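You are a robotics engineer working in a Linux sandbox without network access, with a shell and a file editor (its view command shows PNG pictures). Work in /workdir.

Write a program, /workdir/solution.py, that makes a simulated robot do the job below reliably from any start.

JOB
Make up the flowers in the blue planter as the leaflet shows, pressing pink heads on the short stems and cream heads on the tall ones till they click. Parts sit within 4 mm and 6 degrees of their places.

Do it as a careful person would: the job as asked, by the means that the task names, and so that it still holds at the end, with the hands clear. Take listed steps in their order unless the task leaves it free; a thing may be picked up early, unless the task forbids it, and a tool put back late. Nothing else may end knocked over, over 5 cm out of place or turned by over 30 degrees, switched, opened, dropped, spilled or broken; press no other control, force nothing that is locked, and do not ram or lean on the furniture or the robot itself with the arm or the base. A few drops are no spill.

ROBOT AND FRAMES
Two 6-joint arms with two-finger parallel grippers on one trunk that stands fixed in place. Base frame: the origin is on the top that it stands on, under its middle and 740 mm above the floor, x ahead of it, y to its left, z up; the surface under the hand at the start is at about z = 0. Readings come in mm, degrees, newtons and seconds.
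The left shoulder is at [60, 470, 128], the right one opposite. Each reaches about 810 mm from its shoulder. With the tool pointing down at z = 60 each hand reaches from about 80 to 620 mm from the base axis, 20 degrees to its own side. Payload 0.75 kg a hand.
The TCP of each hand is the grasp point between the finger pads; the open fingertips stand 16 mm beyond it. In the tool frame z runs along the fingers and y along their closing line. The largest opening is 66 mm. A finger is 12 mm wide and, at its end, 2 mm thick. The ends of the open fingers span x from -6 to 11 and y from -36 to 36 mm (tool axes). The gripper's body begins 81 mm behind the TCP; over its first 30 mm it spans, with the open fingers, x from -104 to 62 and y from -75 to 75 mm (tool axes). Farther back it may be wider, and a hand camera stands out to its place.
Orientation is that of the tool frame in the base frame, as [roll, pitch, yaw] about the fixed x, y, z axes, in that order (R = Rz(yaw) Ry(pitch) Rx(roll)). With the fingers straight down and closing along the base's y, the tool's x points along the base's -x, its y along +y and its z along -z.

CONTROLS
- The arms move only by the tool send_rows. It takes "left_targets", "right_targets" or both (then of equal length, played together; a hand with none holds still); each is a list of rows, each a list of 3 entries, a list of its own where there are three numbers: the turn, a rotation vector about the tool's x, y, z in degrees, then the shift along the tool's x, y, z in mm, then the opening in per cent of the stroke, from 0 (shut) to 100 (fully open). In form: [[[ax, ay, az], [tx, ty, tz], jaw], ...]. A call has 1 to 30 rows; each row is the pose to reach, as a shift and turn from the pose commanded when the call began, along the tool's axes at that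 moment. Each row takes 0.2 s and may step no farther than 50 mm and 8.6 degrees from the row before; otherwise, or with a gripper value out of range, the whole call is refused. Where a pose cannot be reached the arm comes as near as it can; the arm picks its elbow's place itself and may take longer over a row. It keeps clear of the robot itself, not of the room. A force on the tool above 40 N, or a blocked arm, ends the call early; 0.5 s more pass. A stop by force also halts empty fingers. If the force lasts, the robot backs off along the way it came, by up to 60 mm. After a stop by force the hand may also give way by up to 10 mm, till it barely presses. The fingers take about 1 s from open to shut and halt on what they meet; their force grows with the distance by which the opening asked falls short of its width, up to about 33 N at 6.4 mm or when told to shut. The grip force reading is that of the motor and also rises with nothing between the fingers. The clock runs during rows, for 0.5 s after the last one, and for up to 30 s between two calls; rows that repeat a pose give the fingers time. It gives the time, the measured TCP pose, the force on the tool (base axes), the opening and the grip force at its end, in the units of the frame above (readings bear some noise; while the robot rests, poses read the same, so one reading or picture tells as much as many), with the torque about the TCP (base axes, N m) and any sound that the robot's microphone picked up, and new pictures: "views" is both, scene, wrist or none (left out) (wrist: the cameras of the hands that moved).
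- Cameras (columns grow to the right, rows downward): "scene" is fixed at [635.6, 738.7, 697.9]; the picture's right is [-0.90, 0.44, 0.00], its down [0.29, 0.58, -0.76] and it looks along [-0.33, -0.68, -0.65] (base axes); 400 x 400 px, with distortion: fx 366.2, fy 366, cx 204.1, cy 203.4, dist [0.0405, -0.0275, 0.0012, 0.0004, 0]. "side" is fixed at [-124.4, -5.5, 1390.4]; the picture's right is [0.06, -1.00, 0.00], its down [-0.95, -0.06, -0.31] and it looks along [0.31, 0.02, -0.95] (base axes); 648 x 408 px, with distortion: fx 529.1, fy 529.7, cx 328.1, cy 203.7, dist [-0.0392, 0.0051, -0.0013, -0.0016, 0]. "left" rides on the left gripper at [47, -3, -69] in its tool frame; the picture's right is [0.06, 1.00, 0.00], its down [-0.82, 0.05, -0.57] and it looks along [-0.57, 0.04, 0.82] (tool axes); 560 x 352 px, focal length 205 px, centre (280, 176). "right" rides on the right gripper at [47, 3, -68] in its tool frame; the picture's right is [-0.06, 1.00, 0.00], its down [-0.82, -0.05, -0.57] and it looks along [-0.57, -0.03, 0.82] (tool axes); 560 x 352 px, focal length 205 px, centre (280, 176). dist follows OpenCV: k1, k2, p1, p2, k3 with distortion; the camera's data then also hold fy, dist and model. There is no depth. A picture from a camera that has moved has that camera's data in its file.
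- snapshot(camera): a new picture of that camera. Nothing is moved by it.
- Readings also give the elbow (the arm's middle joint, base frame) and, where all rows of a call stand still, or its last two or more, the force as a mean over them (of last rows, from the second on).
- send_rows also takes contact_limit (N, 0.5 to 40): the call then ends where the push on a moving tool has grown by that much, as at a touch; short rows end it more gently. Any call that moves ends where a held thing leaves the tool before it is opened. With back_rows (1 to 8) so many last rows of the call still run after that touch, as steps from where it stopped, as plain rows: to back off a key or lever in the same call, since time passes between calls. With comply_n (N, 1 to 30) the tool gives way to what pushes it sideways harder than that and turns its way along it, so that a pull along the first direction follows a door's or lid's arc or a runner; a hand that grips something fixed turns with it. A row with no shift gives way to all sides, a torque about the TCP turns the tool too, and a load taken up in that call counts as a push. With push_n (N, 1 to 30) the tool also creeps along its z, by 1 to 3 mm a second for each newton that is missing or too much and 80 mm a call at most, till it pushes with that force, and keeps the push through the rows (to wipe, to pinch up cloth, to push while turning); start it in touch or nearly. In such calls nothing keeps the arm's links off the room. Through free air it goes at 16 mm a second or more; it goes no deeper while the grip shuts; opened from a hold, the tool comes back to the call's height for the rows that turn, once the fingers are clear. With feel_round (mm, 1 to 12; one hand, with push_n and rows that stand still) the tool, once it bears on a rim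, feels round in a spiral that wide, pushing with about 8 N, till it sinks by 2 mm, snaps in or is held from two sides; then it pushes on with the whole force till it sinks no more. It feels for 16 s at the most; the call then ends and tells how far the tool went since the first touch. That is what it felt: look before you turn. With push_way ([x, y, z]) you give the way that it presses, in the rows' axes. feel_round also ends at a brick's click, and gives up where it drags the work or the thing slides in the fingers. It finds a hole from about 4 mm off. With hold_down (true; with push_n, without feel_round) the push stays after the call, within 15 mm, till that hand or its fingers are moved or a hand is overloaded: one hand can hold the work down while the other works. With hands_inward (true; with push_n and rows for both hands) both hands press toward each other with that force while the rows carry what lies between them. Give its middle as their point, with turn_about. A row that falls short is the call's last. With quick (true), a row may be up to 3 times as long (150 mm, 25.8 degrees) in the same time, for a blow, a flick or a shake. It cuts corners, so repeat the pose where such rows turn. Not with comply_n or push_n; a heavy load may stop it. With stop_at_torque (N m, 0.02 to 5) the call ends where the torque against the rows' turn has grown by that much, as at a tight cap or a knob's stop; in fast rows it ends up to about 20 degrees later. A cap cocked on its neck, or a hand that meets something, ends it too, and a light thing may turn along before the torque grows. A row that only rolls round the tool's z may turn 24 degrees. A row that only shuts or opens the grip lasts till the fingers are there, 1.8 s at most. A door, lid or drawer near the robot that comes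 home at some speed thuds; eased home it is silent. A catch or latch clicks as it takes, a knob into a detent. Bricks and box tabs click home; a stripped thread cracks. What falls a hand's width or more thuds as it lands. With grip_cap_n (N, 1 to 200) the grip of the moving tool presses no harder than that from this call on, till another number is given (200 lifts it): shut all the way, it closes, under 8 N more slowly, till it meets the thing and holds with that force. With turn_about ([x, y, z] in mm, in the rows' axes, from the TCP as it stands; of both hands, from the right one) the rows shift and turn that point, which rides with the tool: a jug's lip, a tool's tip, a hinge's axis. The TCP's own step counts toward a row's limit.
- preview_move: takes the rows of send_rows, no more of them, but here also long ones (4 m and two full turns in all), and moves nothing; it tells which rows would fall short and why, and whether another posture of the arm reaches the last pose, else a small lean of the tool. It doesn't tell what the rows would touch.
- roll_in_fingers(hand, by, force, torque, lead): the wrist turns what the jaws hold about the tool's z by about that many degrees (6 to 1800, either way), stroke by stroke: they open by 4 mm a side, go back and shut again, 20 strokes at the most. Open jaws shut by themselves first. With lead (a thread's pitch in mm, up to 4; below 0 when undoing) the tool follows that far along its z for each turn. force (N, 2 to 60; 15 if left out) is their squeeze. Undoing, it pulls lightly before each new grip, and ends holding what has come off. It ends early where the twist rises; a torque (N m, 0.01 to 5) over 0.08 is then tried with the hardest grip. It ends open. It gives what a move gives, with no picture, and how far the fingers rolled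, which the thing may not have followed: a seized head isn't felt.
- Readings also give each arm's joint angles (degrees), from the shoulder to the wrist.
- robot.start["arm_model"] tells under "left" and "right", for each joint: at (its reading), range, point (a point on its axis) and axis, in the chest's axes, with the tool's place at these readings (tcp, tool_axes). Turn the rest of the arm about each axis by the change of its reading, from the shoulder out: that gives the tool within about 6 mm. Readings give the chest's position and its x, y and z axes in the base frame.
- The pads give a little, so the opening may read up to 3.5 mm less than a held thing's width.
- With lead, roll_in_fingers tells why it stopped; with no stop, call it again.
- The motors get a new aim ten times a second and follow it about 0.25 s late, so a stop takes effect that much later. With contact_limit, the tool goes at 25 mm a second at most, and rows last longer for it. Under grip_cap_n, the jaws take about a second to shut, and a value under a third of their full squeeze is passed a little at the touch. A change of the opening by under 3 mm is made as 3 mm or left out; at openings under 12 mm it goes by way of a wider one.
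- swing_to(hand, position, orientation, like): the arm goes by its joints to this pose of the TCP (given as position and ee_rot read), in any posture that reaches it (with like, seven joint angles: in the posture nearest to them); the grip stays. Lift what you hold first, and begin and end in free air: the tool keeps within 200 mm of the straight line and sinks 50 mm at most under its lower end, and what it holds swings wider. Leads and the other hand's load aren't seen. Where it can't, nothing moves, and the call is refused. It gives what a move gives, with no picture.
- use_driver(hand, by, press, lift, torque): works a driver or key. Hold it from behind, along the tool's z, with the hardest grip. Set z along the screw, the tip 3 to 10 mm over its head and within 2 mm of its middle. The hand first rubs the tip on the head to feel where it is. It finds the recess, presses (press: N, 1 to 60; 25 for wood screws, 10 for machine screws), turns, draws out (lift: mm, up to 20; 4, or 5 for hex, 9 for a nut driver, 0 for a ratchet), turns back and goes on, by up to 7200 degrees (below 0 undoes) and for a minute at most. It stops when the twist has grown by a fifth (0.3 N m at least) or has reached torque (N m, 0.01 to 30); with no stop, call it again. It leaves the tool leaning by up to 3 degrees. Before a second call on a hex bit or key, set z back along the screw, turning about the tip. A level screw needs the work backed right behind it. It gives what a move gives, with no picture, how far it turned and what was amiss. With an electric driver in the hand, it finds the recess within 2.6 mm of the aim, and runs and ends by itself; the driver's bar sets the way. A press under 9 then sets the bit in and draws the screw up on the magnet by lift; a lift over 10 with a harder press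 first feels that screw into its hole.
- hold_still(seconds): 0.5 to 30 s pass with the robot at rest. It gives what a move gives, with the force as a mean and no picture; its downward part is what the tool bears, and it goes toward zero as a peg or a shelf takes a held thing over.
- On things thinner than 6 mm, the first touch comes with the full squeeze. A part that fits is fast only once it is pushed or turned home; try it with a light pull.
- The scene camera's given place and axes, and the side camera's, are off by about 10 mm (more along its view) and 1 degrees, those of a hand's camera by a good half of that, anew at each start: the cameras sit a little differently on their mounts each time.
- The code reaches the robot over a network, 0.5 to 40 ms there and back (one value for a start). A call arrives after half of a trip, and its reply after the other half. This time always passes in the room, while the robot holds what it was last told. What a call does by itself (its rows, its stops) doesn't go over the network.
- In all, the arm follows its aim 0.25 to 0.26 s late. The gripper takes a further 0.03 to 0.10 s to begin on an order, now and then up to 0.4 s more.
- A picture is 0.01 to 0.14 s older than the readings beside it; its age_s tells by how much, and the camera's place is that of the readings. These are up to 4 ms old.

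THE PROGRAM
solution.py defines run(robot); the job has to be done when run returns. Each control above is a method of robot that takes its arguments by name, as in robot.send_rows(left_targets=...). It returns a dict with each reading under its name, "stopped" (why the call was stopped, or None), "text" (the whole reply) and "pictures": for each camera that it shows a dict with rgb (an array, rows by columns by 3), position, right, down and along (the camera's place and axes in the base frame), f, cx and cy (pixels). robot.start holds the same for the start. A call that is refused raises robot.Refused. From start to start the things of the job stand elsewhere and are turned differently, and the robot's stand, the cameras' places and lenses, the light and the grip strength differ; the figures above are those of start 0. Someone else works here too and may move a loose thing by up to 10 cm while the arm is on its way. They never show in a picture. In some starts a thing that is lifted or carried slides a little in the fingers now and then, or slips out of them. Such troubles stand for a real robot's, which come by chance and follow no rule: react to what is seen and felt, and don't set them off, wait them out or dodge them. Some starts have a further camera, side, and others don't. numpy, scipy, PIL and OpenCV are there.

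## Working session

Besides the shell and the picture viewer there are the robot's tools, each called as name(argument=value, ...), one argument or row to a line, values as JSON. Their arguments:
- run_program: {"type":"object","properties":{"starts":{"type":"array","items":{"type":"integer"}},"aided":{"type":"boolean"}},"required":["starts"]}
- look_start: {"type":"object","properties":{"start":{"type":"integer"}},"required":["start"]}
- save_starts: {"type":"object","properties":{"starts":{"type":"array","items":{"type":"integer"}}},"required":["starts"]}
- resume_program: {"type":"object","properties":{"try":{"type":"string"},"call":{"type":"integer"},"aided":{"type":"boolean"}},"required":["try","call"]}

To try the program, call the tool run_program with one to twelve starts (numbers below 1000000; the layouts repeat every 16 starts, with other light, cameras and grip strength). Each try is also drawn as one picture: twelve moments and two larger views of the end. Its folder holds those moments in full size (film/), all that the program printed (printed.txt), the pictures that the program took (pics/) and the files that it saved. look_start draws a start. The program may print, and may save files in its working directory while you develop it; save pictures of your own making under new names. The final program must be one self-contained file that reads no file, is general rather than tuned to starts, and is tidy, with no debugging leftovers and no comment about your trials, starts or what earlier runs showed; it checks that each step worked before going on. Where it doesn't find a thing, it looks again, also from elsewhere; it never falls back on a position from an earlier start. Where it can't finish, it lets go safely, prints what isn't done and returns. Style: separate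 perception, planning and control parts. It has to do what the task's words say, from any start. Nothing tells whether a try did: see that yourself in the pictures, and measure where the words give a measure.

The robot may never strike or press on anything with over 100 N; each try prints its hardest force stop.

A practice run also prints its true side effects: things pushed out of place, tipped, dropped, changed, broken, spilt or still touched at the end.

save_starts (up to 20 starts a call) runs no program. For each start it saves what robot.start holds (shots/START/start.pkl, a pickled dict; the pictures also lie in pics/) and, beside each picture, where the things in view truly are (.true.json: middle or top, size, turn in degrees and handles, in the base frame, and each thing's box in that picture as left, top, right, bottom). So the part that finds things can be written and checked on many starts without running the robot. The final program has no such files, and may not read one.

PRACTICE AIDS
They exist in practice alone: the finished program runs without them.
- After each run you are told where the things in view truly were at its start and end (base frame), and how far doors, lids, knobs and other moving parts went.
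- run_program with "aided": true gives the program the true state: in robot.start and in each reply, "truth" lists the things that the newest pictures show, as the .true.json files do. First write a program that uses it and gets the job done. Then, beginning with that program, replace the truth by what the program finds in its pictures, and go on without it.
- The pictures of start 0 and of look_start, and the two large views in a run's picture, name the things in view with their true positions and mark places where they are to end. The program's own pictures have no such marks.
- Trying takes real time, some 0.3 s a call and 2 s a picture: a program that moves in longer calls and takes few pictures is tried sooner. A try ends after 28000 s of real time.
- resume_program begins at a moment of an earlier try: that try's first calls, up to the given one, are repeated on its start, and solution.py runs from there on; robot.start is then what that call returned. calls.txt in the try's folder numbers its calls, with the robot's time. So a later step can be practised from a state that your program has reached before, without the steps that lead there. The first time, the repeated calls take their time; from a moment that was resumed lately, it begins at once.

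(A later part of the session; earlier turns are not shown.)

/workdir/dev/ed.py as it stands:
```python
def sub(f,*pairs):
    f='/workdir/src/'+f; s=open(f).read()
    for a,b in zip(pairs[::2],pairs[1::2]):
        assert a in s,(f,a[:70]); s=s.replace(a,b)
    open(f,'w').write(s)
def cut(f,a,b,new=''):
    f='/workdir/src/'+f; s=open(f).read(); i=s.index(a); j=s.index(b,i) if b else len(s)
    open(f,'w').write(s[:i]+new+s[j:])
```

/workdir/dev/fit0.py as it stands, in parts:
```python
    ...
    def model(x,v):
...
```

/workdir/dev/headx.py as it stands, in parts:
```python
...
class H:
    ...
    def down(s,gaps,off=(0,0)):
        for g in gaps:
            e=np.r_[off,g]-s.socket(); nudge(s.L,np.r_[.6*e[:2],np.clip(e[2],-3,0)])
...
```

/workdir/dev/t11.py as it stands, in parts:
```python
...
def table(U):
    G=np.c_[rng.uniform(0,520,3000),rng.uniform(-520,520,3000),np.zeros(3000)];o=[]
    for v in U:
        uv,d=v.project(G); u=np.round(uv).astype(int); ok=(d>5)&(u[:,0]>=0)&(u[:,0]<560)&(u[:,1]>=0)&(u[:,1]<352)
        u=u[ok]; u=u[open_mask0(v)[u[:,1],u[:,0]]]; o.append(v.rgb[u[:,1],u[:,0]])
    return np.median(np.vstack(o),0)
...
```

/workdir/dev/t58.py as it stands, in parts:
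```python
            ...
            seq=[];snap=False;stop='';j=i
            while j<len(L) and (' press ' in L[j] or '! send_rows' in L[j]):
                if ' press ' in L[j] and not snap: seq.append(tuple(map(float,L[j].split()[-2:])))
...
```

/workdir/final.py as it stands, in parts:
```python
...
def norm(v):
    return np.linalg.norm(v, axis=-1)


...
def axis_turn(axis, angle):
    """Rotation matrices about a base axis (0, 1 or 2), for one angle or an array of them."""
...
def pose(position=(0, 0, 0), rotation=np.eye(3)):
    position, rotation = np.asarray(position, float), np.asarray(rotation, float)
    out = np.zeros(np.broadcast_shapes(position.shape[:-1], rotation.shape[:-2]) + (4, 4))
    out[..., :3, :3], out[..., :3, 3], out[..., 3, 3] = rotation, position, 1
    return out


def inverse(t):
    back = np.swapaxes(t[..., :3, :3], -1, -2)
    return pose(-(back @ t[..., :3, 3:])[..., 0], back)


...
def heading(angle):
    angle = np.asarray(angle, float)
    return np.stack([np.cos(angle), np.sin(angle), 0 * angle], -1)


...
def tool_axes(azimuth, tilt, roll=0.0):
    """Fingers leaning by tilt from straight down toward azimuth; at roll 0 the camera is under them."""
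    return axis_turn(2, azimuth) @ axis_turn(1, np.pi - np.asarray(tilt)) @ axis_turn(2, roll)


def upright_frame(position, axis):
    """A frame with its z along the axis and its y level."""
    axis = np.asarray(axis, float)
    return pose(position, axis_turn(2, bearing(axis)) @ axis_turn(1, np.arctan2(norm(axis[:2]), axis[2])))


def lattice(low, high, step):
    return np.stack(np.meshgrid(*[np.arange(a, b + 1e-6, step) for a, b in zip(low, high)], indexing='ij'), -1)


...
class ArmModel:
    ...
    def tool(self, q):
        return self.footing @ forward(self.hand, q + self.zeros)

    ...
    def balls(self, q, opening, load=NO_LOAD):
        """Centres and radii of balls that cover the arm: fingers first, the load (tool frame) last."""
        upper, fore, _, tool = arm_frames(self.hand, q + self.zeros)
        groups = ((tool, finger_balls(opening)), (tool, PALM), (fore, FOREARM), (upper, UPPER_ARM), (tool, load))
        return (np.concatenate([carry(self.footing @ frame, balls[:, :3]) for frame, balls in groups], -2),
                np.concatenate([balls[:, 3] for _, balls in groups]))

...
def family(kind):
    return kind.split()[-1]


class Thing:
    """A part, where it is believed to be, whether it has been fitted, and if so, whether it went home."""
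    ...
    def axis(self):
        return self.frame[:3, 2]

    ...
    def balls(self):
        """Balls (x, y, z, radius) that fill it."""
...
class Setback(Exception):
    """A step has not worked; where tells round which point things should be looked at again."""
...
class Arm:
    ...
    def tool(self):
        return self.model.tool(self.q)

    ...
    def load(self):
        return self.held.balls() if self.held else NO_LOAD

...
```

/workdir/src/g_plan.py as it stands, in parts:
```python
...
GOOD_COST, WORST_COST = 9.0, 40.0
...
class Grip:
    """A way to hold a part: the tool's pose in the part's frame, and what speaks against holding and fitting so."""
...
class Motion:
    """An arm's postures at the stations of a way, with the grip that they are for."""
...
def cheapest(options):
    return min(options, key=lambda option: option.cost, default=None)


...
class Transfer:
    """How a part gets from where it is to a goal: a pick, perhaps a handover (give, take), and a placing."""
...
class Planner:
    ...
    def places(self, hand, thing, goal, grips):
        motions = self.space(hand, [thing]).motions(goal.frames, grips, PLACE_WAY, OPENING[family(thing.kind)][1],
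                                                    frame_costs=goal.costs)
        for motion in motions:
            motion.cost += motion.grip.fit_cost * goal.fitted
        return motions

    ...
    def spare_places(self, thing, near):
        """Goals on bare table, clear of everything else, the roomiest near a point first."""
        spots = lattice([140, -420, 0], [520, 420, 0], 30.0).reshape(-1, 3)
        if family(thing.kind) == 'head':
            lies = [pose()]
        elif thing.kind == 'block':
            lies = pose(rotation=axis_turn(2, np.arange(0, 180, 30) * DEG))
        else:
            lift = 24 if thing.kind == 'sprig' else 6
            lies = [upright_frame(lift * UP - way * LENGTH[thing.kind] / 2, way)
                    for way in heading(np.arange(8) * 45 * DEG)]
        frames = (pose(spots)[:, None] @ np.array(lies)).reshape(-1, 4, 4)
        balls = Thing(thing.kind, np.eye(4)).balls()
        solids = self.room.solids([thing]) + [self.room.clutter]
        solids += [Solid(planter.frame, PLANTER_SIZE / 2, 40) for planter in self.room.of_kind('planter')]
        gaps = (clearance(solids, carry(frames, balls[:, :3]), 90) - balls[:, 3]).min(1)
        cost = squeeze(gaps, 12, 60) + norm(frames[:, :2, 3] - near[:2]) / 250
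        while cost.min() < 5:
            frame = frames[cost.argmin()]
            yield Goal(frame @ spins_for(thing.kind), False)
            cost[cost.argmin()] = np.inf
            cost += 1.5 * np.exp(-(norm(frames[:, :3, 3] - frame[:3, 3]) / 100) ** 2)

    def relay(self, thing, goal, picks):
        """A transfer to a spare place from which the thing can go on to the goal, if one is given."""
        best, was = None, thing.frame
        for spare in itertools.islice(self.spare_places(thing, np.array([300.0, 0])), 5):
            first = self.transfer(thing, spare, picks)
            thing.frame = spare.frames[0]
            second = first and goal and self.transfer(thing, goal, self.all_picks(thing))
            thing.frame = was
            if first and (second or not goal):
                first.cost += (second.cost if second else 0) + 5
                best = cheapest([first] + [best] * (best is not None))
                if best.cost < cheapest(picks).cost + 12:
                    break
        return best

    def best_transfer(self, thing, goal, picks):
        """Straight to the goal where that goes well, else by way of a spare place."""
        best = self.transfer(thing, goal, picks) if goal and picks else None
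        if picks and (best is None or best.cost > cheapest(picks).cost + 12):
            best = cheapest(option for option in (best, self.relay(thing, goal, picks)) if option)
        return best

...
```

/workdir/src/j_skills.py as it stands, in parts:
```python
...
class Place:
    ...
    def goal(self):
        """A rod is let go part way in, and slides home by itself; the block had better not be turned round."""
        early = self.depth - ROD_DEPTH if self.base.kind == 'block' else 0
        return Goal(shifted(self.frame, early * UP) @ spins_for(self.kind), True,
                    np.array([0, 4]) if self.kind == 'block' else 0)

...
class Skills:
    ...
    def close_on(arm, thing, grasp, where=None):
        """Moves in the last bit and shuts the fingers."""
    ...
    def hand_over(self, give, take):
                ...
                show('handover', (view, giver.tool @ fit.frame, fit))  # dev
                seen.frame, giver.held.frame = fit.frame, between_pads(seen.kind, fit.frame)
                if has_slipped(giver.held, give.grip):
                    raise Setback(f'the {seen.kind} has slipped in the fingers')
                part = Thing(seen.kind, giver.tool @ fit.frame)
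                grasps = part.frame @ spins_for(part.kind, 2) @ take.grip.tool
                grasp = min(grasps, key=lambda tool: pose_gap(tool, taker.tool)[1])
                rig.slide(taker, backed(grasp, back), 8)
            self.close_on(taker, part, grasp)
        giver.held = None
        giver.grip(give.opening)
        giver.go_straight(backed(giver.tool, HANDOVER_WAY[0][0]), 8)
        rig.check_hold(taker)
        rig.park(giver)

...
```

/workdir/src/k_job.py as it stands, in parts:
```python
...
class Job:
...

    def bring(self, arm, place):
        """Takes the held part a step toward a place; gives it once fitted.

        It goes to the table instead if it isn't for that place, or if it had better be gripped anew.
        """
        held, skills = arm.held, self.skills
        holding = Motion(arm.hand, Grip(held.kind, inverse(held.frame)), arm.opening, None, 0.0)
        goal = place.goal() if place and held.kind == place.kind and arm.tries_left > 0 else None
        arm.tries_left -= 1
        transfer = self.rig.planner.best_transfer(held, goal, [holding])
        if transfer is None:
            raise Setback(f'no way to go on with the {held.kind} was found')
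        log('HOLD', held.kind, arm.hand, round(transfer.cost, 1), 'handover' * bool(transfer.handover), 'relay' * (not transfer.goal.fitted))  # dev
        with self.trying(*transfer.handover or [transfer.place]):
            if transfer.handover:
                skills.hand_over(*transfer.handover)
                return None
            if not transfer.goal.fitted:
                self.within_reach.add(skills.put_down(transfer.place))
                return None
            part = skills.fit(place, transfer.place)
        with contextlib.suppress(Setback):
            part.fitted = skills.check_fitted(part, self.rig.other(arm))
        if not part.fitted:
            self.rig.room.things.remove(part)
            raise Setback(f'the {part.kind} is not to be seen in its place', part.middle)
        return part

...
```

```bash
cd /workdir/runs && grep -E "SETBACK|CRASH|STEP|PICK|HOLD|INSPECT|comes along|found|closed|weak" 040_start5009/out.txt | awk '$1>640' | cut -c1-330 | head -32; sed -n '/^585 /,/^592 /p' 040_start5009/out.txt | cut -c1-160
```

```text
643 SETBACK no loose short stem is in sight
716 PICK short stem [360.  82.   6.] left 3.4 4.3  
728 closed 5.5 32.9 [-107.4    0.    31.1] [ 0.99 -0.   -0.17]
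729 HOLD short stem left 0.9  
757 STEP pink head 3 t=1272 cpu=90 mb=441
757 PICK pink head [337. 116.  20.] left 0.3 0.5  
761 SETBACK the pink head is not where it was
779 found [[planter [227. 122.  23.] [0. 0. 1.]] [cream head [379. 299.  31.] [0. 0. 1.]] [cream head [337. 225.  20.] [0. 0. 1.]] [pink head [324. 114.  17.] [-0.83 -0.08  0.55]]]
779 PICK pink head [324. 114.  17.] left 1.3 2.8  
791 closed 41.3 32.8 [-15.   -0.1  21.3] [ 0.72  0.   -0.69]
792 HOLD pink head left 1.6  
800 SETBACK the pink head has slipped in the fingers
800 HOLD pink head left 3.3  
808 SETBACK the short stem is not where it was
822 found [[planter [229. 122.  23.] [0. 0. 1.]]]
827 INSPECT 2 [[pink head 1]]
836 found [[planter [228. 123.  23.] [0. 0. 1.]] [cream head [248. 381.  20.] [0. 0. 1.]]]
841 INSPECT 2 []
841 HOLD pink head left 4.4  
848 SETBACK the short stem is not where it was
860 found [[planter [228. 123.  23.] [0. 0. 1.]]]
865 INSPECT 2 []
865 HOLD pink head left 4.7  
871 SETBACK the short stem is not where it was
883 found [[planter [229. 123.  23.] [0. 0. 1.]]]
888 INSPECT 2 [[pink head 1]]
899 found [[planter [227. 122.  23.] [0. 0. 1.]] [cream head [248. 381.  20.] [0. 0. 1.]] [cream head [336. 223.  23.] [0. 0. 1.]]]
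904 INSPECT 2 []
904 SETBACK no way to go on with the pink head was found
904 SETBACK no way to go on with the pink head was found
904 SETBACK no way to go on with the pink head was found
904 SETBACK no way to go on with the pink head was found
585 SETBACK the pink head missed its stem
585 HOLD pink head left 0.2  
585 move right [[93 9 107 96 -51 -64] [-15 -30 100 0 90 0]]
586    off [-0.33  0.24 -0.26  0.15 -0.08 -0.69]
586 move left [[-61 -4 94 -10 81 42]]
587    off [ 0.   -0.39  0.18 -0.07  0.07  0.1 ]
587 move right [[59 19 100 98 44 -113]]
588    off [-0.09 -0.22  0.23 -0.37  0.1   0.2 ]
588 viewpoint right [  35. -132.    5.]
589 gauge [0.92 108 0.77] None
589 move right [[76 2 117 102 15 -95] [92 2 101 101 -42 -79] [95 13 100 101 -48 -76]]
590    off [-0.13 -0.47  0.15  0.3   0.3   0.12]
590 viewpoint right [-115. -116.   31.]
591 gauge [0.8 83 0.82] None
592 SETBACK the short stem is not where it was
```

View /workdir/runs/040_start5009/film.png

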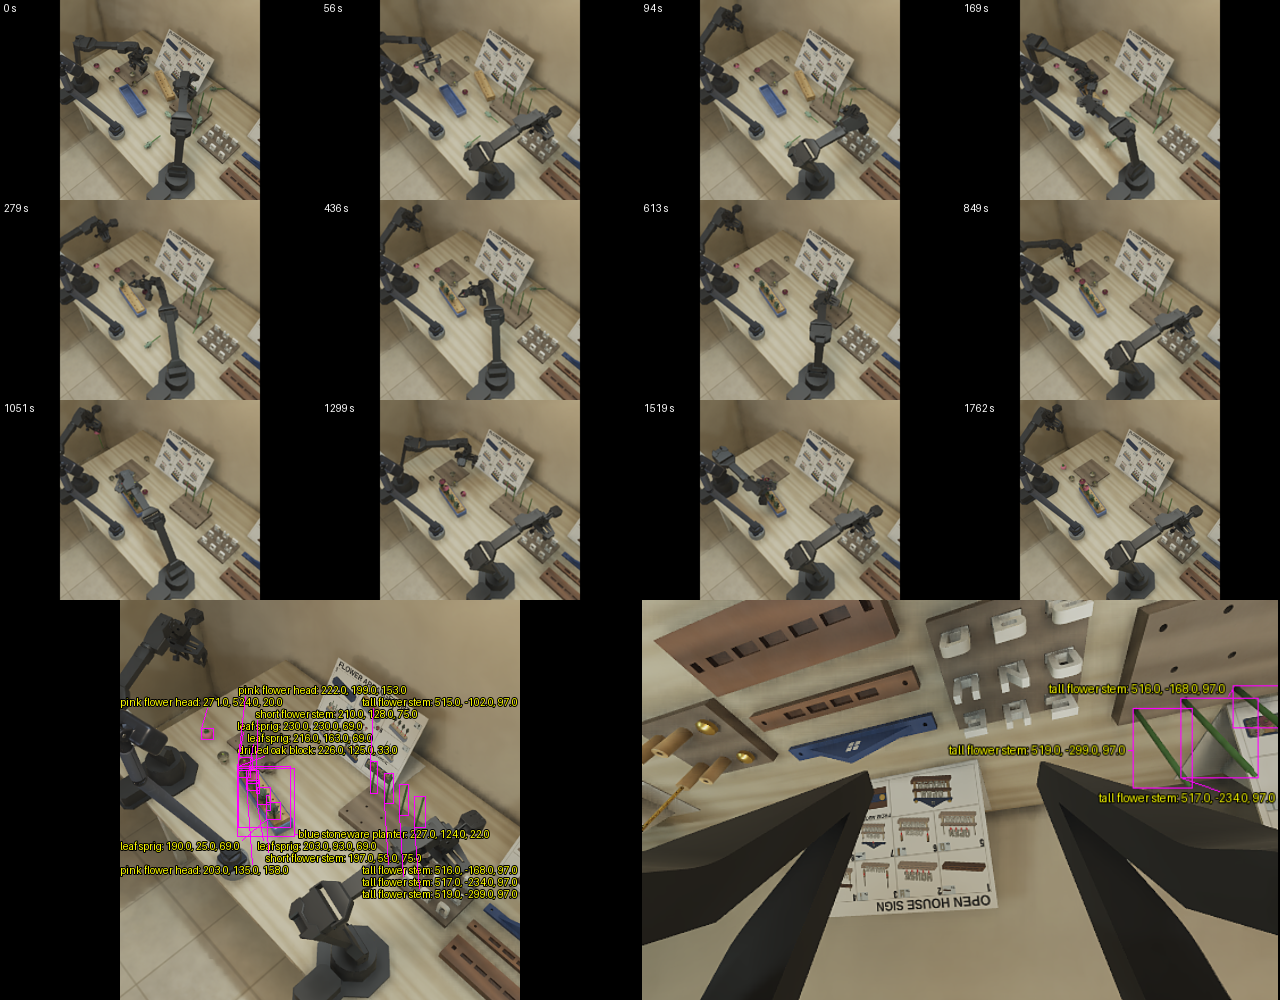

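```bash
cd /workdir/runs && for s in 5023 70005 5020; do echo == $s; grep -E "injected|comes along|weak press|'heard'|TRUTH" 040_start$s/out.txt | cut -c1-170 | awk '{printf "%s | ", $0} END {print ""}' | sed 's/SETBACK //g; s/! send_rows //g; s/  */ /g'; done; sed -n 1,150p ../src/g_plan.py
```

```text
== 5023
601 (injected) weak2 | 622 weak press 2.38 | 631 comes along? 0.94 17 None gap 14.41 | 651 weak press 2.34 | 665 {'heard': 'snap'} | 693 (injected) pull | 712 weak press 2.49 | 719 {'heard': 'thud'} | 1075 (injected) miss | 1101 comes along? 0.06 23 -0.13 gap 19.21 | 1133 {'heard': 'snap'} | 1357 (injected) weak3 | 1373 weak press 2.01 | 1381 comes along? 0.84 32 None gap 19.41 | 1421 weak press 2.27 | 1428 weak press 2.68 | 1449 {'heard': 'snap'} | 1477 (injected) pull | 1491 weak press 2.02 | 1828 {'heard': 'snap'} | 1856 (injected) miss | 1874 {'heard': 'snap'} | 1921 (injected) weak2 | 1936 weak press -0.69 | 1945 comes along? 0 30 0.14 gap 19.33 | 1995 {'heard': 'snap'} | 2207 {'heard': 'snap'} | 2215 TRUTH block:0,0,0 sprig:1,0,0 sprig:1,0,0 sprig:1,0,0 sprig:1,0,0 short:1,0,0 short:1,0,0 short:2,0,0 tall:2,0,1 tall:2,0,1 tall:0,0,0 tall:1,0,0 pink:2,1,0 pink:1,1 | 
== 70005
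497 (injected) weak2 | 512 weak press 2.57 | 521 comes along? 0.94 18 None gap 15.62 | 540 weak press 2.83 | 556 {'heard': 'snap'} | 612 (injected) pull | 625 weak press 2.62 | 638 {'heard': 'thud'} | 871 {'heard': 'snap'} | 917 (injected) miss | 943 comes along? 0 10 0.18 gap 18.42 | 985 {'heard': 'snap'} | 1179 (injected) weak3 | 1196 weak press 3.52 | 1205 comes along? 0.92 13 None gap 13.34 | 1219 weak press 3.59 | 1227 weak press 4.16 | 1240 {'heard': 'snap'} | 1266 (injected) pull | 1285 weak press 3.05 | 1528 {'heard': 'snap'} | 1557 (injected) miss | 1583 comes along? 0 29 -0.15 gap 18.65 | 1618 {'heard': 'snap'} | 1650 (injected) weak2 | 1680 weak press 2.84 | 1688 comes along? 0.89 17 None gap 14.46 | 1709 weak press 3.46 | 1721 {'heard': 'snap'} | 1739 TRUTH block:1,0,0 sprig:1,0,0 sprig:1,0,0 sprig:1,0,0 sprig:2,0,0 short:3,0,1 short:1,0,0 short:2,0,0 tall:2,0,2 tall:1,0,1 tall:1,0,0 tall:2,0,1 pink:2,2,0 pink:1,2 | 
== 5020
955 (injected) weak2 | 971 weak press 2.94 | 981 comes along? 1 17 None gap 14.61 | 1002 weak press 2.76 | 1015 {'heard': 'snap'} | 1046 (injected) pull | 1065 weak press 2.59 | 1141 {'heard': 'thud, thud'} | 1533 {'heard': 'snap'} | 1564 (injected) miss | 1594 comes along? 0.03 21 0.25 gap 19.08 | 1628 {'heard': 'snap'} | 1852 (injected) weak3 | 1874 weak press 2.34 | 1883 comes along? 0.99 18 None gap 14.84 | 1897 weak press 2.36 | 1907 weak press 2.42 | 1923 {'heard': 'snap'} | 1950 (injected) pull | 1962 weak press 2.62 | 2486 (injected) miss | 2538 {'heard': 'snap'} | 2617 (injected) weak2 | 2633 weak press 2.68 | 2642 comes along? 0.91 16 None gap 15.26 | 2656 weak press 2.67 | 2671 {'heard': 'snap'} | 2904 {'heard': 'snap'} | 2911 TRUTH block:1,0,0 sprig:1,0,0 sprig:1,0,0 sprig:1,0,0 sprig:1,0,0 short:2,0,1 short:2,0,0 short:1,0,0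 tall:3,0,1 tall:1,0,0 tall:1,0,2 tall:1,0,0 pink:4,1,2!! pink:2 | 
from f_room import *
# ======================================================================================
# Planning
# ======================================================================================

PARK, ALOFT = np.array([[15, -30, 100, 0, 90, 0], [15, -30, 65, 0, 80, 0]]) * DEG
GOOD_COST, WORST_COST = 9.0, 40.0
# Finger openings on the way to a part (usual, and where room is tight), and what shut fingers read round it.
OPENING = {'block': (66, 66), 'sprig': (32, 22), 'stem': (30, 20), 'head': (64, 52)}
EMPTY_WIDTH = 0.6
HELD_WIDTH = {'block': (53, 62), 'sprig': (EMPTY_WIDTH, 9), 'stem': (EMPTY_WIDTH, 9), 'head': (35, 46)}
# The stations of a motion, as (back along the fingers, up) from the pose in which the part is gripped.
PICK_WAY = ((70, 0), (30, 0), (0, 0), (0, 25), (0, 60))
PLACE_WAY = ((0, 70), (0, 35), (0, 0), (20, 0), (50, 0))
HANDOVER_WAY = ((60, 0), (0, 0))
AT_PART = 2


def is_held_width(kind, opening):
    least, most = HELD_WIDTH[family(kind)]
    return least <= opening < most


def mirrored(hand, q):
    """A posture of the left arm, as the same posture of either arm."""
    return q * (SIDE[hand] ** np.array([1, 0, 0, 1, 0, 1]))


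def squeeze(gap, least, wanted):
    """A cost that is nothing at the wanted gap, 2 at the least one, and rises steeply below that."""
    share = np.maximum(wanted - gap, 0) / np.subtract(wanted, least)
    return 2 * share ** 2 + 60 * np.maximum(share - 1, 0)


def posture_cost(q):
    """Postures near a joint's end, with a straight wrist or with a long reach are hard to steer."""
    to_limit = np.minimum(q - JOINT_LOW, JOINT_HIGH - q).min(-1)
    reach = np.sin(q[..., 1] + 0.2) + np.sin(q[..., 1] + q[..., 2])
    return squeeze(to_limit, 2 * DEG, 14 * DEG) + squeeze(np.abs(q[..., 4]), 10 * DEG, 30 * DEG) + (reach / 1.8) ** 4


def travel_cost(a, b):
    return norm((a - b) * [1, 1, 1, 0.6, 0.6, 0.4])


class Grip:
    """A way to hold a part: the tool's pose in the part's frame, and what speaks against holding and fitting so."""

    def __init__(self, kind, tool, hold_cost=0.0):
        tilt = np.arccos(np.clip(-tool[2, 2], -1, 1)) / DEG
        self.tool, self.hold_cost = tool, hold_cost
        self.fit_cost = {'block': (tilt / 25) ** 2, 'head': (tilt / 40) ** 3}.get(family(kind), (tilt / 85) ** 2)


def fouls_part(kind, tool):
    """Whether a hand that grips a part would touch it with its palm, or a sprig's leaves with its fingers."""
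    solids = Thing(kind, inverse(tool)).solids()
    fingers = finger_balls(STEM_RADIUS * 2)
    return ((clearance(solids, PALM[:, :3], 70) - PALM[:, 3]).min() < 12
            or kind == 'sprig' and (clearance(solids[1:], fingers[:, :3], 30) - fingers[:, 3]).min() < 0)


@functools.cache
def grips_for(kind, fine=False):
    """Grips by their height on the part, the fingers' angle to it, and how far beyond the TCP it lies."""
    heights, tilts, depths = {'block': ([44], (0, 30), [12]), 'head': ([BOWL_HEIGHT], (0, 180), [4, 10]),
                              'sprig': ([52, 46, 38, 30, 22, 14] if fine else [46, 16], (25, 165), [4, 10]),
                              'stem': ([LENGTH[kind] - 22, 62], (20, 160), [4, 12])}[family(kind)]
    grips = []
    for height, tilt, depth, roll in itertools.product(heights, range(tilts[0], tilts[1] + 1, 10 if fine else 15),
                                                       depths, (0, np.pi)):
        axes = tool_axes(0, tilt * DEG, roll)
        grips.append(Grip(kind, pose(height * UP - axes @ [PAD_MIDDLE, 0, depth], axes), 1.5 * (depth > depths[0])))
    return [grip for grip in grips if not fouls_part(kind, grip.tool)]


def spins_for(kind, step=15):
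    """The turns about its own axis that leave a part as it was."""
    return pose(rotation=axis_turn(2, np.arange(0, 360, 180 if kind == 'block' else step) * DEG))


def stations(tools, way):
    back, up = np.transpose(way)
    return pose(tools[..., None, :3, 3] - back[:, None] * tools[..., None, :3, 2] + up[:, None] * UP,
                tools[..., None, :3, :3])


class Motion:
    """An arm's postures at the stations of a way, with the grip that they are for."""

    def __init__(self, hand, grip, opening, postures, cost):
        self.hand, self.grip, self.opening, self.postures, self.cost = hand, grip, opening, postures, cost


def cheapest(options):
    return min(options, key=lambda option: option.cost, default=None)


class Space:
    """The room as one arm has to mind it."""

    def __init__(self, model, room, solids, shunned):
        self.model, self.room, self.solids, self.shunned = model, room, solids, shunned
        self.body = room.TRUNK[:3] + [Solid(pose(shoulder(model.hand) * [1, 1, 0] + 70 * UP), [0, 0, 70], 88)]

    def gaps(self, q, opening, load=NO_LOAD):
        """The centres of the arm's balls, and their gaps to what is solid and to the clutter."""
        centres, radii = self.model.balls(q, opening, load)
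        hard, soft = np.minimum(centres[..., 2], 90), clearance([self.room.clutter], centres, 90)
        for part, horizon in ((np.s_[:FINGER_BALLS], 50), (np.s_[FINGER_BALLS:HAND_BALLS], 85),
                              (np.s_[HAND_BALLS:ARM_BALLS], 90), (np.s_[ARM_BALLS:], 60)):
            hard[..., part] = np.minimum(hard[..., part], clearance(self.solids, centres[..., part, :], horizon))
        upper_arm = centres[..., ARM_BALLS - len(UPPER_ARM):ARM_BALLS:2, :]
        to_own_arm = norm(centres[..., FINGER_BALLS:HAND_BALLS, None, :] - upper_arm[..., None, :, :]).min(-1) - 60
        hard[..., FINGER_BALLS:HAND_BALLS] = np.minimum(hard[..., FINGER_BALLS:HAND_BALLS], to_own_arm)
        hard -= radii
        # The robot keeps its hand off its body by its own readings; that limit needs little margin.
        as_read = carry(forward(self.model.hand, q), np.vstack([finger_balls(opening), PALM])[:, :3])
        to_body = clearance(self.body, as_read, 80) - radii[:HAND_BALLS] - 13
        hard[..., :HAND_BALLS] = np.minimum(hard[..., :HAND_BALLS], 2.5 * to_body)
        return centres, hard, soft - radii

    def costs(self, tools, opening, now=None, keep_off=0.0, haste=0.4):
        """Postures and costs for runs of tool poses (..., station, 4, 4), each with the better bend of the wrist."""
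        q = np.stack([self.model.joints(tools, flip) for flip in (False, True)], -3)
        cost = posture_cost(q).max(-1) + 99 * (np.abs(np.diff(q, axis=-2)).max((-1, -2), initial=0) > 40 * DEG)
        if now is not None:
            cost += travel_cost(q[..., 0, :], now) * haste
        for bad in self.shunned:
            alike = (np.abs((tools * bad)[..., :3, 1:3].sum(-2)) > np.cos(20 * DEG)).all(-1)
            cost += 3 * (alike & (norm(tools[..., :3, 3] - bad[:3, 3]) < 30)).any(-1)[..., None]
        cost = np.nan_to_num(cost + [0, 0.3], nan=np.inf)
        q = np.where((cost[..., 1] < cost[..., 0])[..., None, None], q[..., 1, :, :], q[..., 0, :, :])
        cost = np.where(np.isnan(q).any((-1, -2)), np.inf, cost.min(-1))
        fingertips = carry(tools, [[PAD_MIDDLE, y * opening / 2, 14] for y in (-1, 1)])
        palm_ends = carry(tools, [[0, -60, -90], [0, 60, -90], [-92, 3, -120], [50, 0, -84]])
        cost[(fingertips[..., 2].min((-1, -2)) < -3) | (palm_ends[..., 2].min((-1, -2)) < 8)] = np.inf
        open_runs = np.argwhere(cost < WORST_COST)
        for batch in np.array_split(open_runs, len(open_runs) // 200 + 1):
            at = tuple(batch.T)
            _, hard, soft = self.gaps(q[at], opening)
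            hard, soft = (np.minimum.reduceat(gap.min(-2), [0, FINGER_BALLS], -1) - keep_off for gap in (hard, soft))
            # The clutter may be no more than a shadow, so it never rules a grip out.
            most = np.maximum([4, 12] - soft * [0, 0.25], 0) + 9 * keep_off
            cost[at] += (squeeze(hard, [0.5, 4], [9, 32]) + np.minimum(squeeze(soft, [-6, 4], [6, 32]), most)).sum(-1)
        return q, cost

    def motions(self, frames, grips, way, opening, now=None, haste=0.4, shut=None, frame_costs=0.0):
        """For each grip, the best motion with the part in one of the frames; the fingers may have to shut so far."""
        tools = frames @ np.array([grip.tool for grip in grips])[:, None]
```

```bash
cd /workdir && sed -n '/^class Thing/,$p' src/b_parts.py; grep -n "def tool_axes" -A8 src/a_geom.py; grep -n "spare_places" -r src dev/*.py | cut -c1-140
```

```text
class Thing:
    """A part, where it is believed to be, whether it has been fitted, and if so, whether it went home."""

    def __init__(self, kind, frame):
        self.kind, self.frame, self.fitted, self.home = kind, frame, False, True

    @property
    def axis(self):
        return self.frame[:3, 2]

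    def at(self, height):
        """The point on its axis so far from its foot."""
        return self.frame[:3, 3] + height * self.axis

    @property
    def middle(self):
        return self.at(LENGTH[self.kind] / 2)

    @property
    def corners(self):
        return carry(self.frame, np.vstack([piece.corners for piece in SHAPES[self.kind]]))

    def settled(self):
        """Puts right what can't be: a head at rest that leans a little, a part that reaches into the table."""
        if 'head' in self.kind and abs(self.axis[2]) > 0.96:
            axis = UP * np.sign(self.axis[2])
            self.frame = upright_frame(self.at(BOWL_HEIGHT) - BOWL_HEIGHT * axis, axis)
        self.frame = shifted(self.frame, max(0, -self.corners[:, 2].min()) * UP)
        return self

    def same_as(self, other):
        """Whether both take up the same space."""
        return family(self.kind) == family(other.kind) and norm(self.middle - other.middle) < 25

    def solids(self):
        return [Solid(self.frame @ pose(middle), half, radius) for middle, half, radius in BULK[self.kind]]

    def balls(self):
        """Balls (x, y, z, radius) that fill it."""
        balls = []
        for middle, half, radius in BULK[self.kind]:
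            spans = [np.linspace(-h, h, 1 + int(np.ceil(h / 8))) for h in half]
            balls += [[*carry(self.frame, np.add(middle, spot)), radius] for spot in itertools.product(*spans)]
        return np.array(balls)
120:def tool_axes(azimuth, tilt, roll=0.0):
121-    """Fingers leaning by tilt from straight down toward azimuth; at roll 0 the camera is under them."""
122-    return axis_turn(2, azimuth) @ axis_turn(1, np.pi - np.asarray(tilt)) @ axis_turn(2, roll)
123-
124-
125-def upright_frame(position, axis):
126-    """A frame with its z along the axis and its y level."""
127-    axis = np.asarray(axis, float)
128-    return pose(position, axis_turn(2, bearing(axis)) @ axis_turn(1, np.arctan2(norm(axis[:2]), axis[2])))
src/g_plan.py:358:    def spare_places(self, thing, near):
src/g_plan.py:384:        for spare in itertools.islice(self.spare_places(thing, np.array([300.0, 0])), 5):grep: src/__pycache__/g_plan.cpython-313.pyc: binary file matches
```

```bash
cd /workdir/dev && python - <<'EOF'
from ed import *
cut('g_plan.py','    def spare_places(self, thing, near):','        balls = Thing(thing.kind, np.eye(4)).balls()\n        solids','''    def spare_places(self, thing, lies):
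        """Goals in which a thing lies in one of these ways on bare table, the roomiest near its middle first."""
        frames = (pose(lattice([140, -420, 0], [520, 420, 0], 30.0).reshape(-1, 1, 3)) @ lies).reshape(-1, 4, 4)
''')
sub('g_plan.py','norm(frames[:, :2, 3] - near[:2]) / 250','norm(frames[:, :2, 3] - [300, 0]) / 250',
'self.spare_places(thing, np.array([300.0, 0])), 5)','self.spare_places(thing, resting_frames(thing.kind)), 5)',
'''                if best.cost < cheapest(picks).cost + 12:
                    break
        return best
''','''                if best.cost < cheapest(picks).cost + 12 and not best.handover:
                    break
        return best

    def lay_down(self, held, holding):
        """A transfer that takes a held part to a spare place just as it hangs in fingers that point down."""
        height = max(held.balls()[:, 2:].sum(1).max(), 22)
        lies = pose(height * UP, tool_axes(np.arange(8) * 45 * DEG, 0)) @ held.frame
        options = [Transfer(spare, holding, self.places(holding.hand, held, spare, [holding.grip])[0])
                   for spare in itertools.islice(self.spare_places(held, lies), 5)]
        return cheapest(option for option in options if option.cost < WORST_COST)
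''',
'''def stations(tools, way):''','''def resting_frames(kind):
    """The ways in which a part may be left on the table."""
    ways = np.arange(8) * 45 * DEG
    if family(kind) == 'head':
        return np.eye(4)[None]
    if kind == 'block':
        return pose(rotation=axis_turn(2, ways / 2))
    lift = 24 if kind == 'sprig' else 6
    return np.array([upright_frame(lift * UP - way * LENGTH[kind] / 2, way) for way in heading(ways)])


def stations(tools, way):''')
cut('k_job.py','    def bring(self, arm, place):',"        if transfer is None:\n            raise Setback(f'no way to go on",'''    def ways_on(self, arm, place):
        """Transfers for the held part, the best first: to the place, to rest on the table, or down just as it hangs.

        It goes to the table if it isn't for that place, or if it had better be gripped anew.
        """
        planner, held = self.rig.planner, arm.held
        holding = Motion(arm.hand, Grip(held.kind, inverse(held.frame)), arm.opening, None, 0.0)
        if place and held.kind == place.kind and arm.tries_left > 0:
            yield planner.best_transfer(held, place.goal(), [holding])
        if arm.tries_left > -2:
            yield planner.best_transfer(held, None, [holding])
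        yield planner.lay_down(held, holding)

    def bring(self, arm, place):
        """Takes the held part a step toward a place; gives it once fitted."""
        held, skills = arm.held, self.skills
        transfer = next(filter(None, self.ways_on(arm, place)), None)
        arm.tries_left -= 1
''')
sub('j_skills.py','''            self.close_on(taker, part, grasp)
''','''            # Should this grip miss, the part sits otherwise than it seems, and is better put down and taken anew.
            giver.tries_left = min(giver.tries_left, 0)
            self.close_on(taker, part, grasp)
''')
EOF
sed -n '/def spare_places/,/def best_transfer/p' ../src/g_plan.py; cat t29.py | head -40; ls /workdir/runs/040_start5009/job*.pkl /workdir/runs/040_start5020/job*.pkl | tr '\n' ' '
```

```text
    def spare_places(self, thing, lies):
        """Goals in which a thing lies in one of these ways on bare table, the roomiest near its middle first."""
        frames = (pose(lattice([140, -420, 0], [520, 420, 0], 30.0).reshape(-1, 1, 3)) @ lies).reshape(-1, 4, 4)
        balls = Thing(thing.kind, np.eye(4)).balls()
        solids = self.room.solids([thing]) + [self.room.clutter]
        solids += [Solid(planter.frame, PLANTER_SIZE / 2, 40) for planter in self.room.of_kind('planter')]
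        gaps = (clearance(solids, carry(frames, balls[:, :3]), 90) - balls[:, 3]).min(1)
        cost = squeeze(gaps, 12, 60) + norm(frames[:, :2, 3] - [300, 0]) / 250
        while cost.min() < 5:
            frame = frames[cost.argmin()]
            yield Goal(frame @ spins_for(thing.kind), False)
            cost[cost.argmin()] = np.inf
            cost += 1.5 * np.exp(-(norm(frames[:, :3, 3] - frame[:3, 3]) / 100) ** 2)

    def relay(self, thing, goal, picks):
        """A transfer to a spare place from which the thing can go on to the goal, if one is given."""
        best, was = None, thing.frame
        for spare in itertools.islice(self.spare_places(thing, resting_frames(thing.kind)), 5):
            first = self.transfer(thing, spare, picks)
            thing.frame = spare.frames[0]
            second = first and goal and self.transfer(thing, goal, self.all_picks(thing))
            thing.frame = was
            if first and (second or not goal):
                first.cost += (second.cost if second else 0) + 5
                best = cheapest([first] + [best] * (best is not None))
                if best.cost < cheapest(picks).cost + 12 and not best.handover:
                    break
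        return best

    def lay_down(self, held, holding):
        """A transfer that takes a held part to a spare place just as it hangs in fingers that point down."""
        height = max(held.balls()[:, 2:].sum(1).max(), 22)
        lies = pose(height * UP, tool_axes(np.arange(8) * 45 * DEG, 0)) @ held.frame
        options = [Transfer(spare, holding, self.places(holding.hand, held, spare, [holding.grip])[0])
                   for spare in itertools.islice(self.spare_places(held, lies), 5)]
        return cheapest(option for option in options if option.cost < WORST_COST)

    def best_transfer(self, thing, goal, picks):
"""offline plan of the whole job on the stored rooms"""
from tools import *
class FakeRig: pass
for s in map(int,[a for a in sys.argv[1:] if a[0]!='-']):
    E,R,T=pickle.load(open(f'/workdir/dev/rooms/room{s}.pkl','rb')); job=Job.__new__(Job); job.rig=FakeRig(); job.rig.room=R; job.rig.planner=P=Planner(E,R); job.done={}; job.within_reach=set()
    out=[]; t0=time.process_time()
    for kind,k in STEPS:
        place=job.place_of(kind,k,job.done); t=time.process_time()
        if kind=='block' and job.in_the_way(place):
            for b in job.in_the_way(place):
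                th,tr=job.choose([b],None); out.append(f'away:{tr.cost:.0f}' if tr else 'away:FAIL')
                if tr: b.frame=tr.goal.frames[0]
        urgent=job.hemmed_in() if kind!='block' else []
        for b in [u for u in urgent if u.kind!=kind]:
            th,tr=job.choose([b],None); out.append(f'early {b.kind}:{tr.cost:.0f}' if tr else 'early:FAIL'); job.within_reach.add(b)
            if tr: b.frame=tr.goal.frames[0]
        urgent=[u for u in urgent if u.kind==kind]; out+=['!']*bool(urgent)
        th,tr=job.choose(urgent or job.loose(kind),place.goal())
        if not th: out.append(f'{kind[:2]}:FAIL'); th=job.loose(kind)[0]; print('   fail',kind,th.middle,th.axis)
        else:
            how='R'*(not tr.goal.fitted)+'H'*bool(tr.handover); a=np.degrees(np.arccos(-tr.pick.grip.tool[2,2]))
            out.append(f"{kind[:2]}:{tr.pick.hand[0]}{how}{tr.cost:.0f}"+(f'({tr.pick.cost:.0f})' if tr.pick.cost>6 else ''))
            if '-v' in sys.argv: print(kind,k,th.middle.round(),how,tr.pick.hand,'a',round(a),'cost',round(tr.pick.cost,1),round(tr.place.cost,1),round(tr.cost,1),(tr.pick.postures[2]/DEG).round(),(tr.place.postures[2]/DEG).round(),round(time.process_time()-t,1))
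        job.done[kind,k]=place.settle(th)
    print(s,' '.join(out),'t',round(time.process_time()-t0),flush=True)
/workdir/runs/040_start5009/job129.pkl /workdir/runs/040_start5009/job166.pkl /workdir/runs/040_start5009/job208.pkl /workdir/runs/040_start5009/job263.pkl /workdir/runs/040_start5009/job313.pkl /workdir/runs/040_start5009/job355.pkl /workdir/runs/040_start5009/job404.pkl /workdir/runs/040_start5009/job448.pkl /workdir/runs/040_start5009/job533.pkl /workdir/runs/040_start5009/job633.pkl /workdir/runs/040_start5009/job757.pkl /workdir/runs/040_start5009/job78.pkl /workdir/runs/040_start5009/job904.pkl /workdir/runs/040_start5009/job907.pkl /workdir/runs/040_start5009/job918.pkl /workdir/runs/040_start5020/job1019.pkl /workdir/runs/040_start5020/job1337.pkl /workdir/runs/040_start5020/job1486.pkl /workdir/runs/040_start5020/job150.pkl /workdir/runs/040_start5020/job1537.pkl /workdir/runs/040_start5020/job1632.pkl /workdir/runs/040_start5020/job1677.pkl /workdir/runs/040_start5020/job1745.pkl /workdir/runs/040_start5020/job1786.pkl /workdir/runs/040_start5020/job1828.pkl /workdir/runs/040_start5020/job1927.pkl /workdir/runs/040_start5020/job215.pkl /workdir/runs/040_start5020/job2175.pkl /workdir/runs/040_start5020/job2475.pkl /workdir/runs/040_start5020/job2542.pkl /workdir/runs/040_start5020/job2679.pkl /workdir/runs/040_start5020/job270.pkl /workdir/runs/040_start5020/job2726.pkl /workdir/runs/040_start5020/job2787.pkl /workdir/runs/040_start5020/job2832.pkl /workdir/runs/040_start5020/job2910.pkl /workdir/runs/040_start5020/job310.pkl /workdir/runs/040_start5020/job453.pkl /workdir/runs/040_start5020/job603.pkl /workdir/runs/040_start5020/job78.pkl /workdir/runs/040_start5020/job791.pkl /workdir/runs/040_start5020/job849.pkl /workdir/runs/040_start5020/job891.pkl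 /workdir/runs/040_start5020/job931.pkl 
```

```bash
cd /workdir/dev && python - <<'EOF'
from ed import *
sub('g_plan.py','"""Goals in which a thing lies in one of these ways on bare table, the roomiest near its middle first."""','"""Goals in which a thing lies in one of these ways on bare table, the roomiest and handiest first."""')
EOF
cat > t61.py <<'EOF'
from tools import *
for f in ('040_start5009/job904','040_start5020/job453','040_start5020/job791','040_start5009/job633'):
    job=pickle.load(open(f'/workdir/runs/{f}.pkl','rb')); arm=job.rig.holder; arm.tries_left=0
    print(f,arm.hand,arm.held.kind,arm.held.axis.round(2),arm.held.at(0).round())
    t=time.process_time()
    for tr in job.ways_on(arm,None):
        print('   ',tr and (round(tr.cost,1),bool(tr.handover),arm.model.tool(tr.place.postures[2])[:3,2:].T.round(2).tolist()),round(time.process_time()-t,1))
EOF
python t61.py; (for s in "0 1 2 3" "4 5 6 7" "8 9 10 11" "12 13 14 15"; do python t29.py $s > /tmp/t29_${s// /_}.txt 2>&1 & done; wait); cat /tmp/t29_*.txt | cut -c1-260
```

```text
040_start5009/job904 left pink head [ 0.85  0.02 -0.53] [-21.  -1.  19.]
    None 1.1
    (np.float64(0.6), False, [[0.0, -0.0, -1.0], [410.0, 150.0, 27.29]]) 1.1
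040_start5020/job453 left sprig [ 0.95 -0.   -0.32] [-13.   0.   3.]
    (np.float64(5.9), False, [[-0.25, -0.2, -0.95], [466.08, 326.12, 23.23]]) 1.8
    (np.float64(0.2), False, [[-0.0, -0.0, -1.0], [320.0, 420.0, 22.0]]) 1.9
040_start5020/job791 right short stem [-0.57  0.   -0.82] [67. -0. 94.]
    (np.float64(12.5), True, [[0.12, 0.04, -0.99], [383.39, -523.67, 17.31]]) 2.6
    (np.float64(0.3), False, [[0.63, 0.14, -0.76], [351.93, -89.57, 95.21]]) 2.7
040_start5009/job633 left pink head [-0.25 -0.   -0.97] [14.  0. 35.]
    (np.float64(5.8), False, [[0.12, -0.22, -0.97], [382.25, -4.09, 37.2]]) 0.0
    (np.float64(0.6), False, [[-0.03, -0.13, -0.99], [439.4, 147.67, 35.18]]) 0.1
0 bl:l2 sp:r1 sp:l2 sp:r6 sp:r9(7) sh:r1 sh:r1 sh:r0 pi:l0 pi:l0 pi:l1 ta:r1 ta:r1 ta:r1 ta:r1 cr:l0 cr:l0 cr:l1 cr:l1 t 29
1 bl:l2 sp:l2 sp:r2 sp:rH6 sp:r27(26) sh:r1 sh:r1 sh:r1 pi:l0 pi:l0 pi:l1 ta:l2 ta:r1 ta:r1 ta:r1 cr:l0 cr:l1 cr:l1 cr:l1 t 22
2 bl:l2 sp:r2 sp:r2 sp:r4 sp:r7 sh:r1 sh:r1 sh:r0 pi:l0 pi:l1 pi:l1 ta:r1 ta:r1 ta:r1 ta:r0 cr:l0 cr:l0 cr:l1 cr:r3 t 17
3 away:12 bl:l3 sp:r0 sp:l2 sp:r3 sp:rH7 sh:r0 sh:r1 sh:r1 pi:l1 pi:l1 pi:l2 ta:r0 ta:r0 ta:r1 ta:r1 cr:l1 cr:l1 cr:l1 cr:l5 t 22
12 away:7 bl:r2 early pink head:6 sp:l1 sp:r1 sp:r1 sp:r3 sh:r0 sh:r0 sh:r0 pi:l0 pi:r1 pi:r1 ta:r1 ta:r0 ta:r0 ta:r0 cr:l0 cr:l1 cr:l1 cr:lH9 t 31
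13 bl:l1 sp:l1 sp:r1 sp:r2 sp:rH6 sh:r1 sh:r1 sh:r1 pi:l0 pi:l0 pi:l0 ta:r1 ta:r1 ta:r1 ta:r1 cr:l0 cr:l0 cr:l1 cr:l1 t 26
14 bl:l2 sp:l2 sp:r2 sp:r5 sp:r6 sh:l1 sh:r1 sh:r1 pi:l0 pi:l0 pi:l1 ta:l1 ta:r1 ta:r1 ta:r1 cr:l0 cr:l0 cr:l1 cr:lH9 t 25
15 bl:r3 sp:r1 sp:rH8 sp:rH9 sp:rH10 sh:r0 sh:r0 sh:r1 pi:r2 pi:l1 pi:l1 ta:r0 ta:r0 ta:r0 ta:r1 cr:l5 cr:l3 cr:l1 cr:lH8 t 23
Traceback (most recent call last):
  File "/workdir/dev/t29.py", line 19, in <module>
    if not th: out.append(f'{kind[:2]}:FAIL'); th=job.loose(kind)[0]; print('   fail',kind,th.middle,th.axis)
                                                  ~~~~~~~~~~~~~~~^^^
IndexError: list index out of range
8 bl:l2 sp:l1 sp:r2 sp:r3 sp:r3 sh:r1 sh:r1 sh:r0 pi:l0 pi:l0 pi:l1 ta:r1 ta:r1 ta:r1 ta:r0 cr:l0 cr:l1 cr:l1 cr:r1 t 21
9 bl:l2 sp:l1 sp:r1 sp:r2 sp:r2 sh:l1 sh:r1 sh:r1 pi:l0 pi:l1 pi:l1 ta:l1 ta:r2 ta:r1 ta:r1 cr:l0 cr:l0 cr:l1 cr:l1 t 14
10 bl:l3 sp:r1 sp:r2 sp:r3 sp:r7 sh:r0 sh:r0 sh:r1 pi:l1 pi:l0 pi:l1 ta:r0 ta:r0 ta:r1 ta:r1 cr:l1 cr:l1 cr:l1 cr:l1 t 19
11 bl:r3 sp:l1 sp:r1 sp:l3 sp:r6 sh:r1 sh:r1 sh:r0 pi:l0 pi:l1 pi:l1 ta:r1 ta:r1 ta:r1 ta:r0 cr:l0 cr:l1 cr:l1 cr:l2 t 15
```

```bash
cd /workdir/dev && cat t59.py; timeout 500 python t59.py 2>&1 | tail -30 | cut -c1-220
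```

```text
from tools import *
import re
for f in sorted(glob.glob('/workdir/runs/03*/out.txt')):
    run=f.split('/')[-2]
    ev=[(int(l.split()[0]),'left' if 'left hand out' in l else 'right',re.search(r'\(row (\d+).*short by ([\d.]+)',l).groups()) for l in open(f) if "meet the robot's body" in l][:6]
    if not ev: continue
    S=stream(run,min(e[0] for e in ev)-1,max(e[0] for e in ev))
    for c,h,sh in ev:
        r=S[c][2]; q=read_joints(r,h); op=r[h+'_width']
        B=np.vstack([finger_balls(op),PALM]); P=carry(forward(h,q),B[:,:3])
        own=clearance([Solid(pose(shoulder(h)*[1,1,0]+70*UP),[0,0,70],88)],P,200)-B[:,3]-13; tr=clearance(Room.TRUNK[:3],P,200)-B[:,3]-13
        k=np.minimum(own,tr).argmin()
        print(run,c,h,sh,len(S[c][1][h+'_targets']),f'own {own.min():.1f} trunk {tr.min():.1f} ball {k}/{FINGER_BALLS}',P[k].round(),B[k].round(),'open',op)
031_start21 971 left ('3', '5.0') 3 own 12.5 trunk 143.0 ball 48/56 [181. 513. 101.] [ 14. -48. -53.  15.] open 64.0
034_start32 1099 left ('1', '4.0') 1 own 12.0 trunk 143.0 ball 49/56 [182. 432.  95.] [ 14.  48. -53.  15.] open 63.7
035_start40 1073 right ('1', '3.0') 1 own 14.2 trunk 143.0 ball 63/56 [ 185. -422.  108.] [  7. -60. -90.  19.] open 29.8
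039_start70005 607 left ('1', '4.0') 1 own 15.8 trunk 143.0 ball 44/56 [189. 442.  90.] [-14. -49. -53.  15.] open 64.6
039_start70005 733 left ('1', '3.0') 1 own 14.3 trunk 143.0 ball 44/56 [187. 441.  90.] [-14. -48. -53.  15.] open 63.9
```

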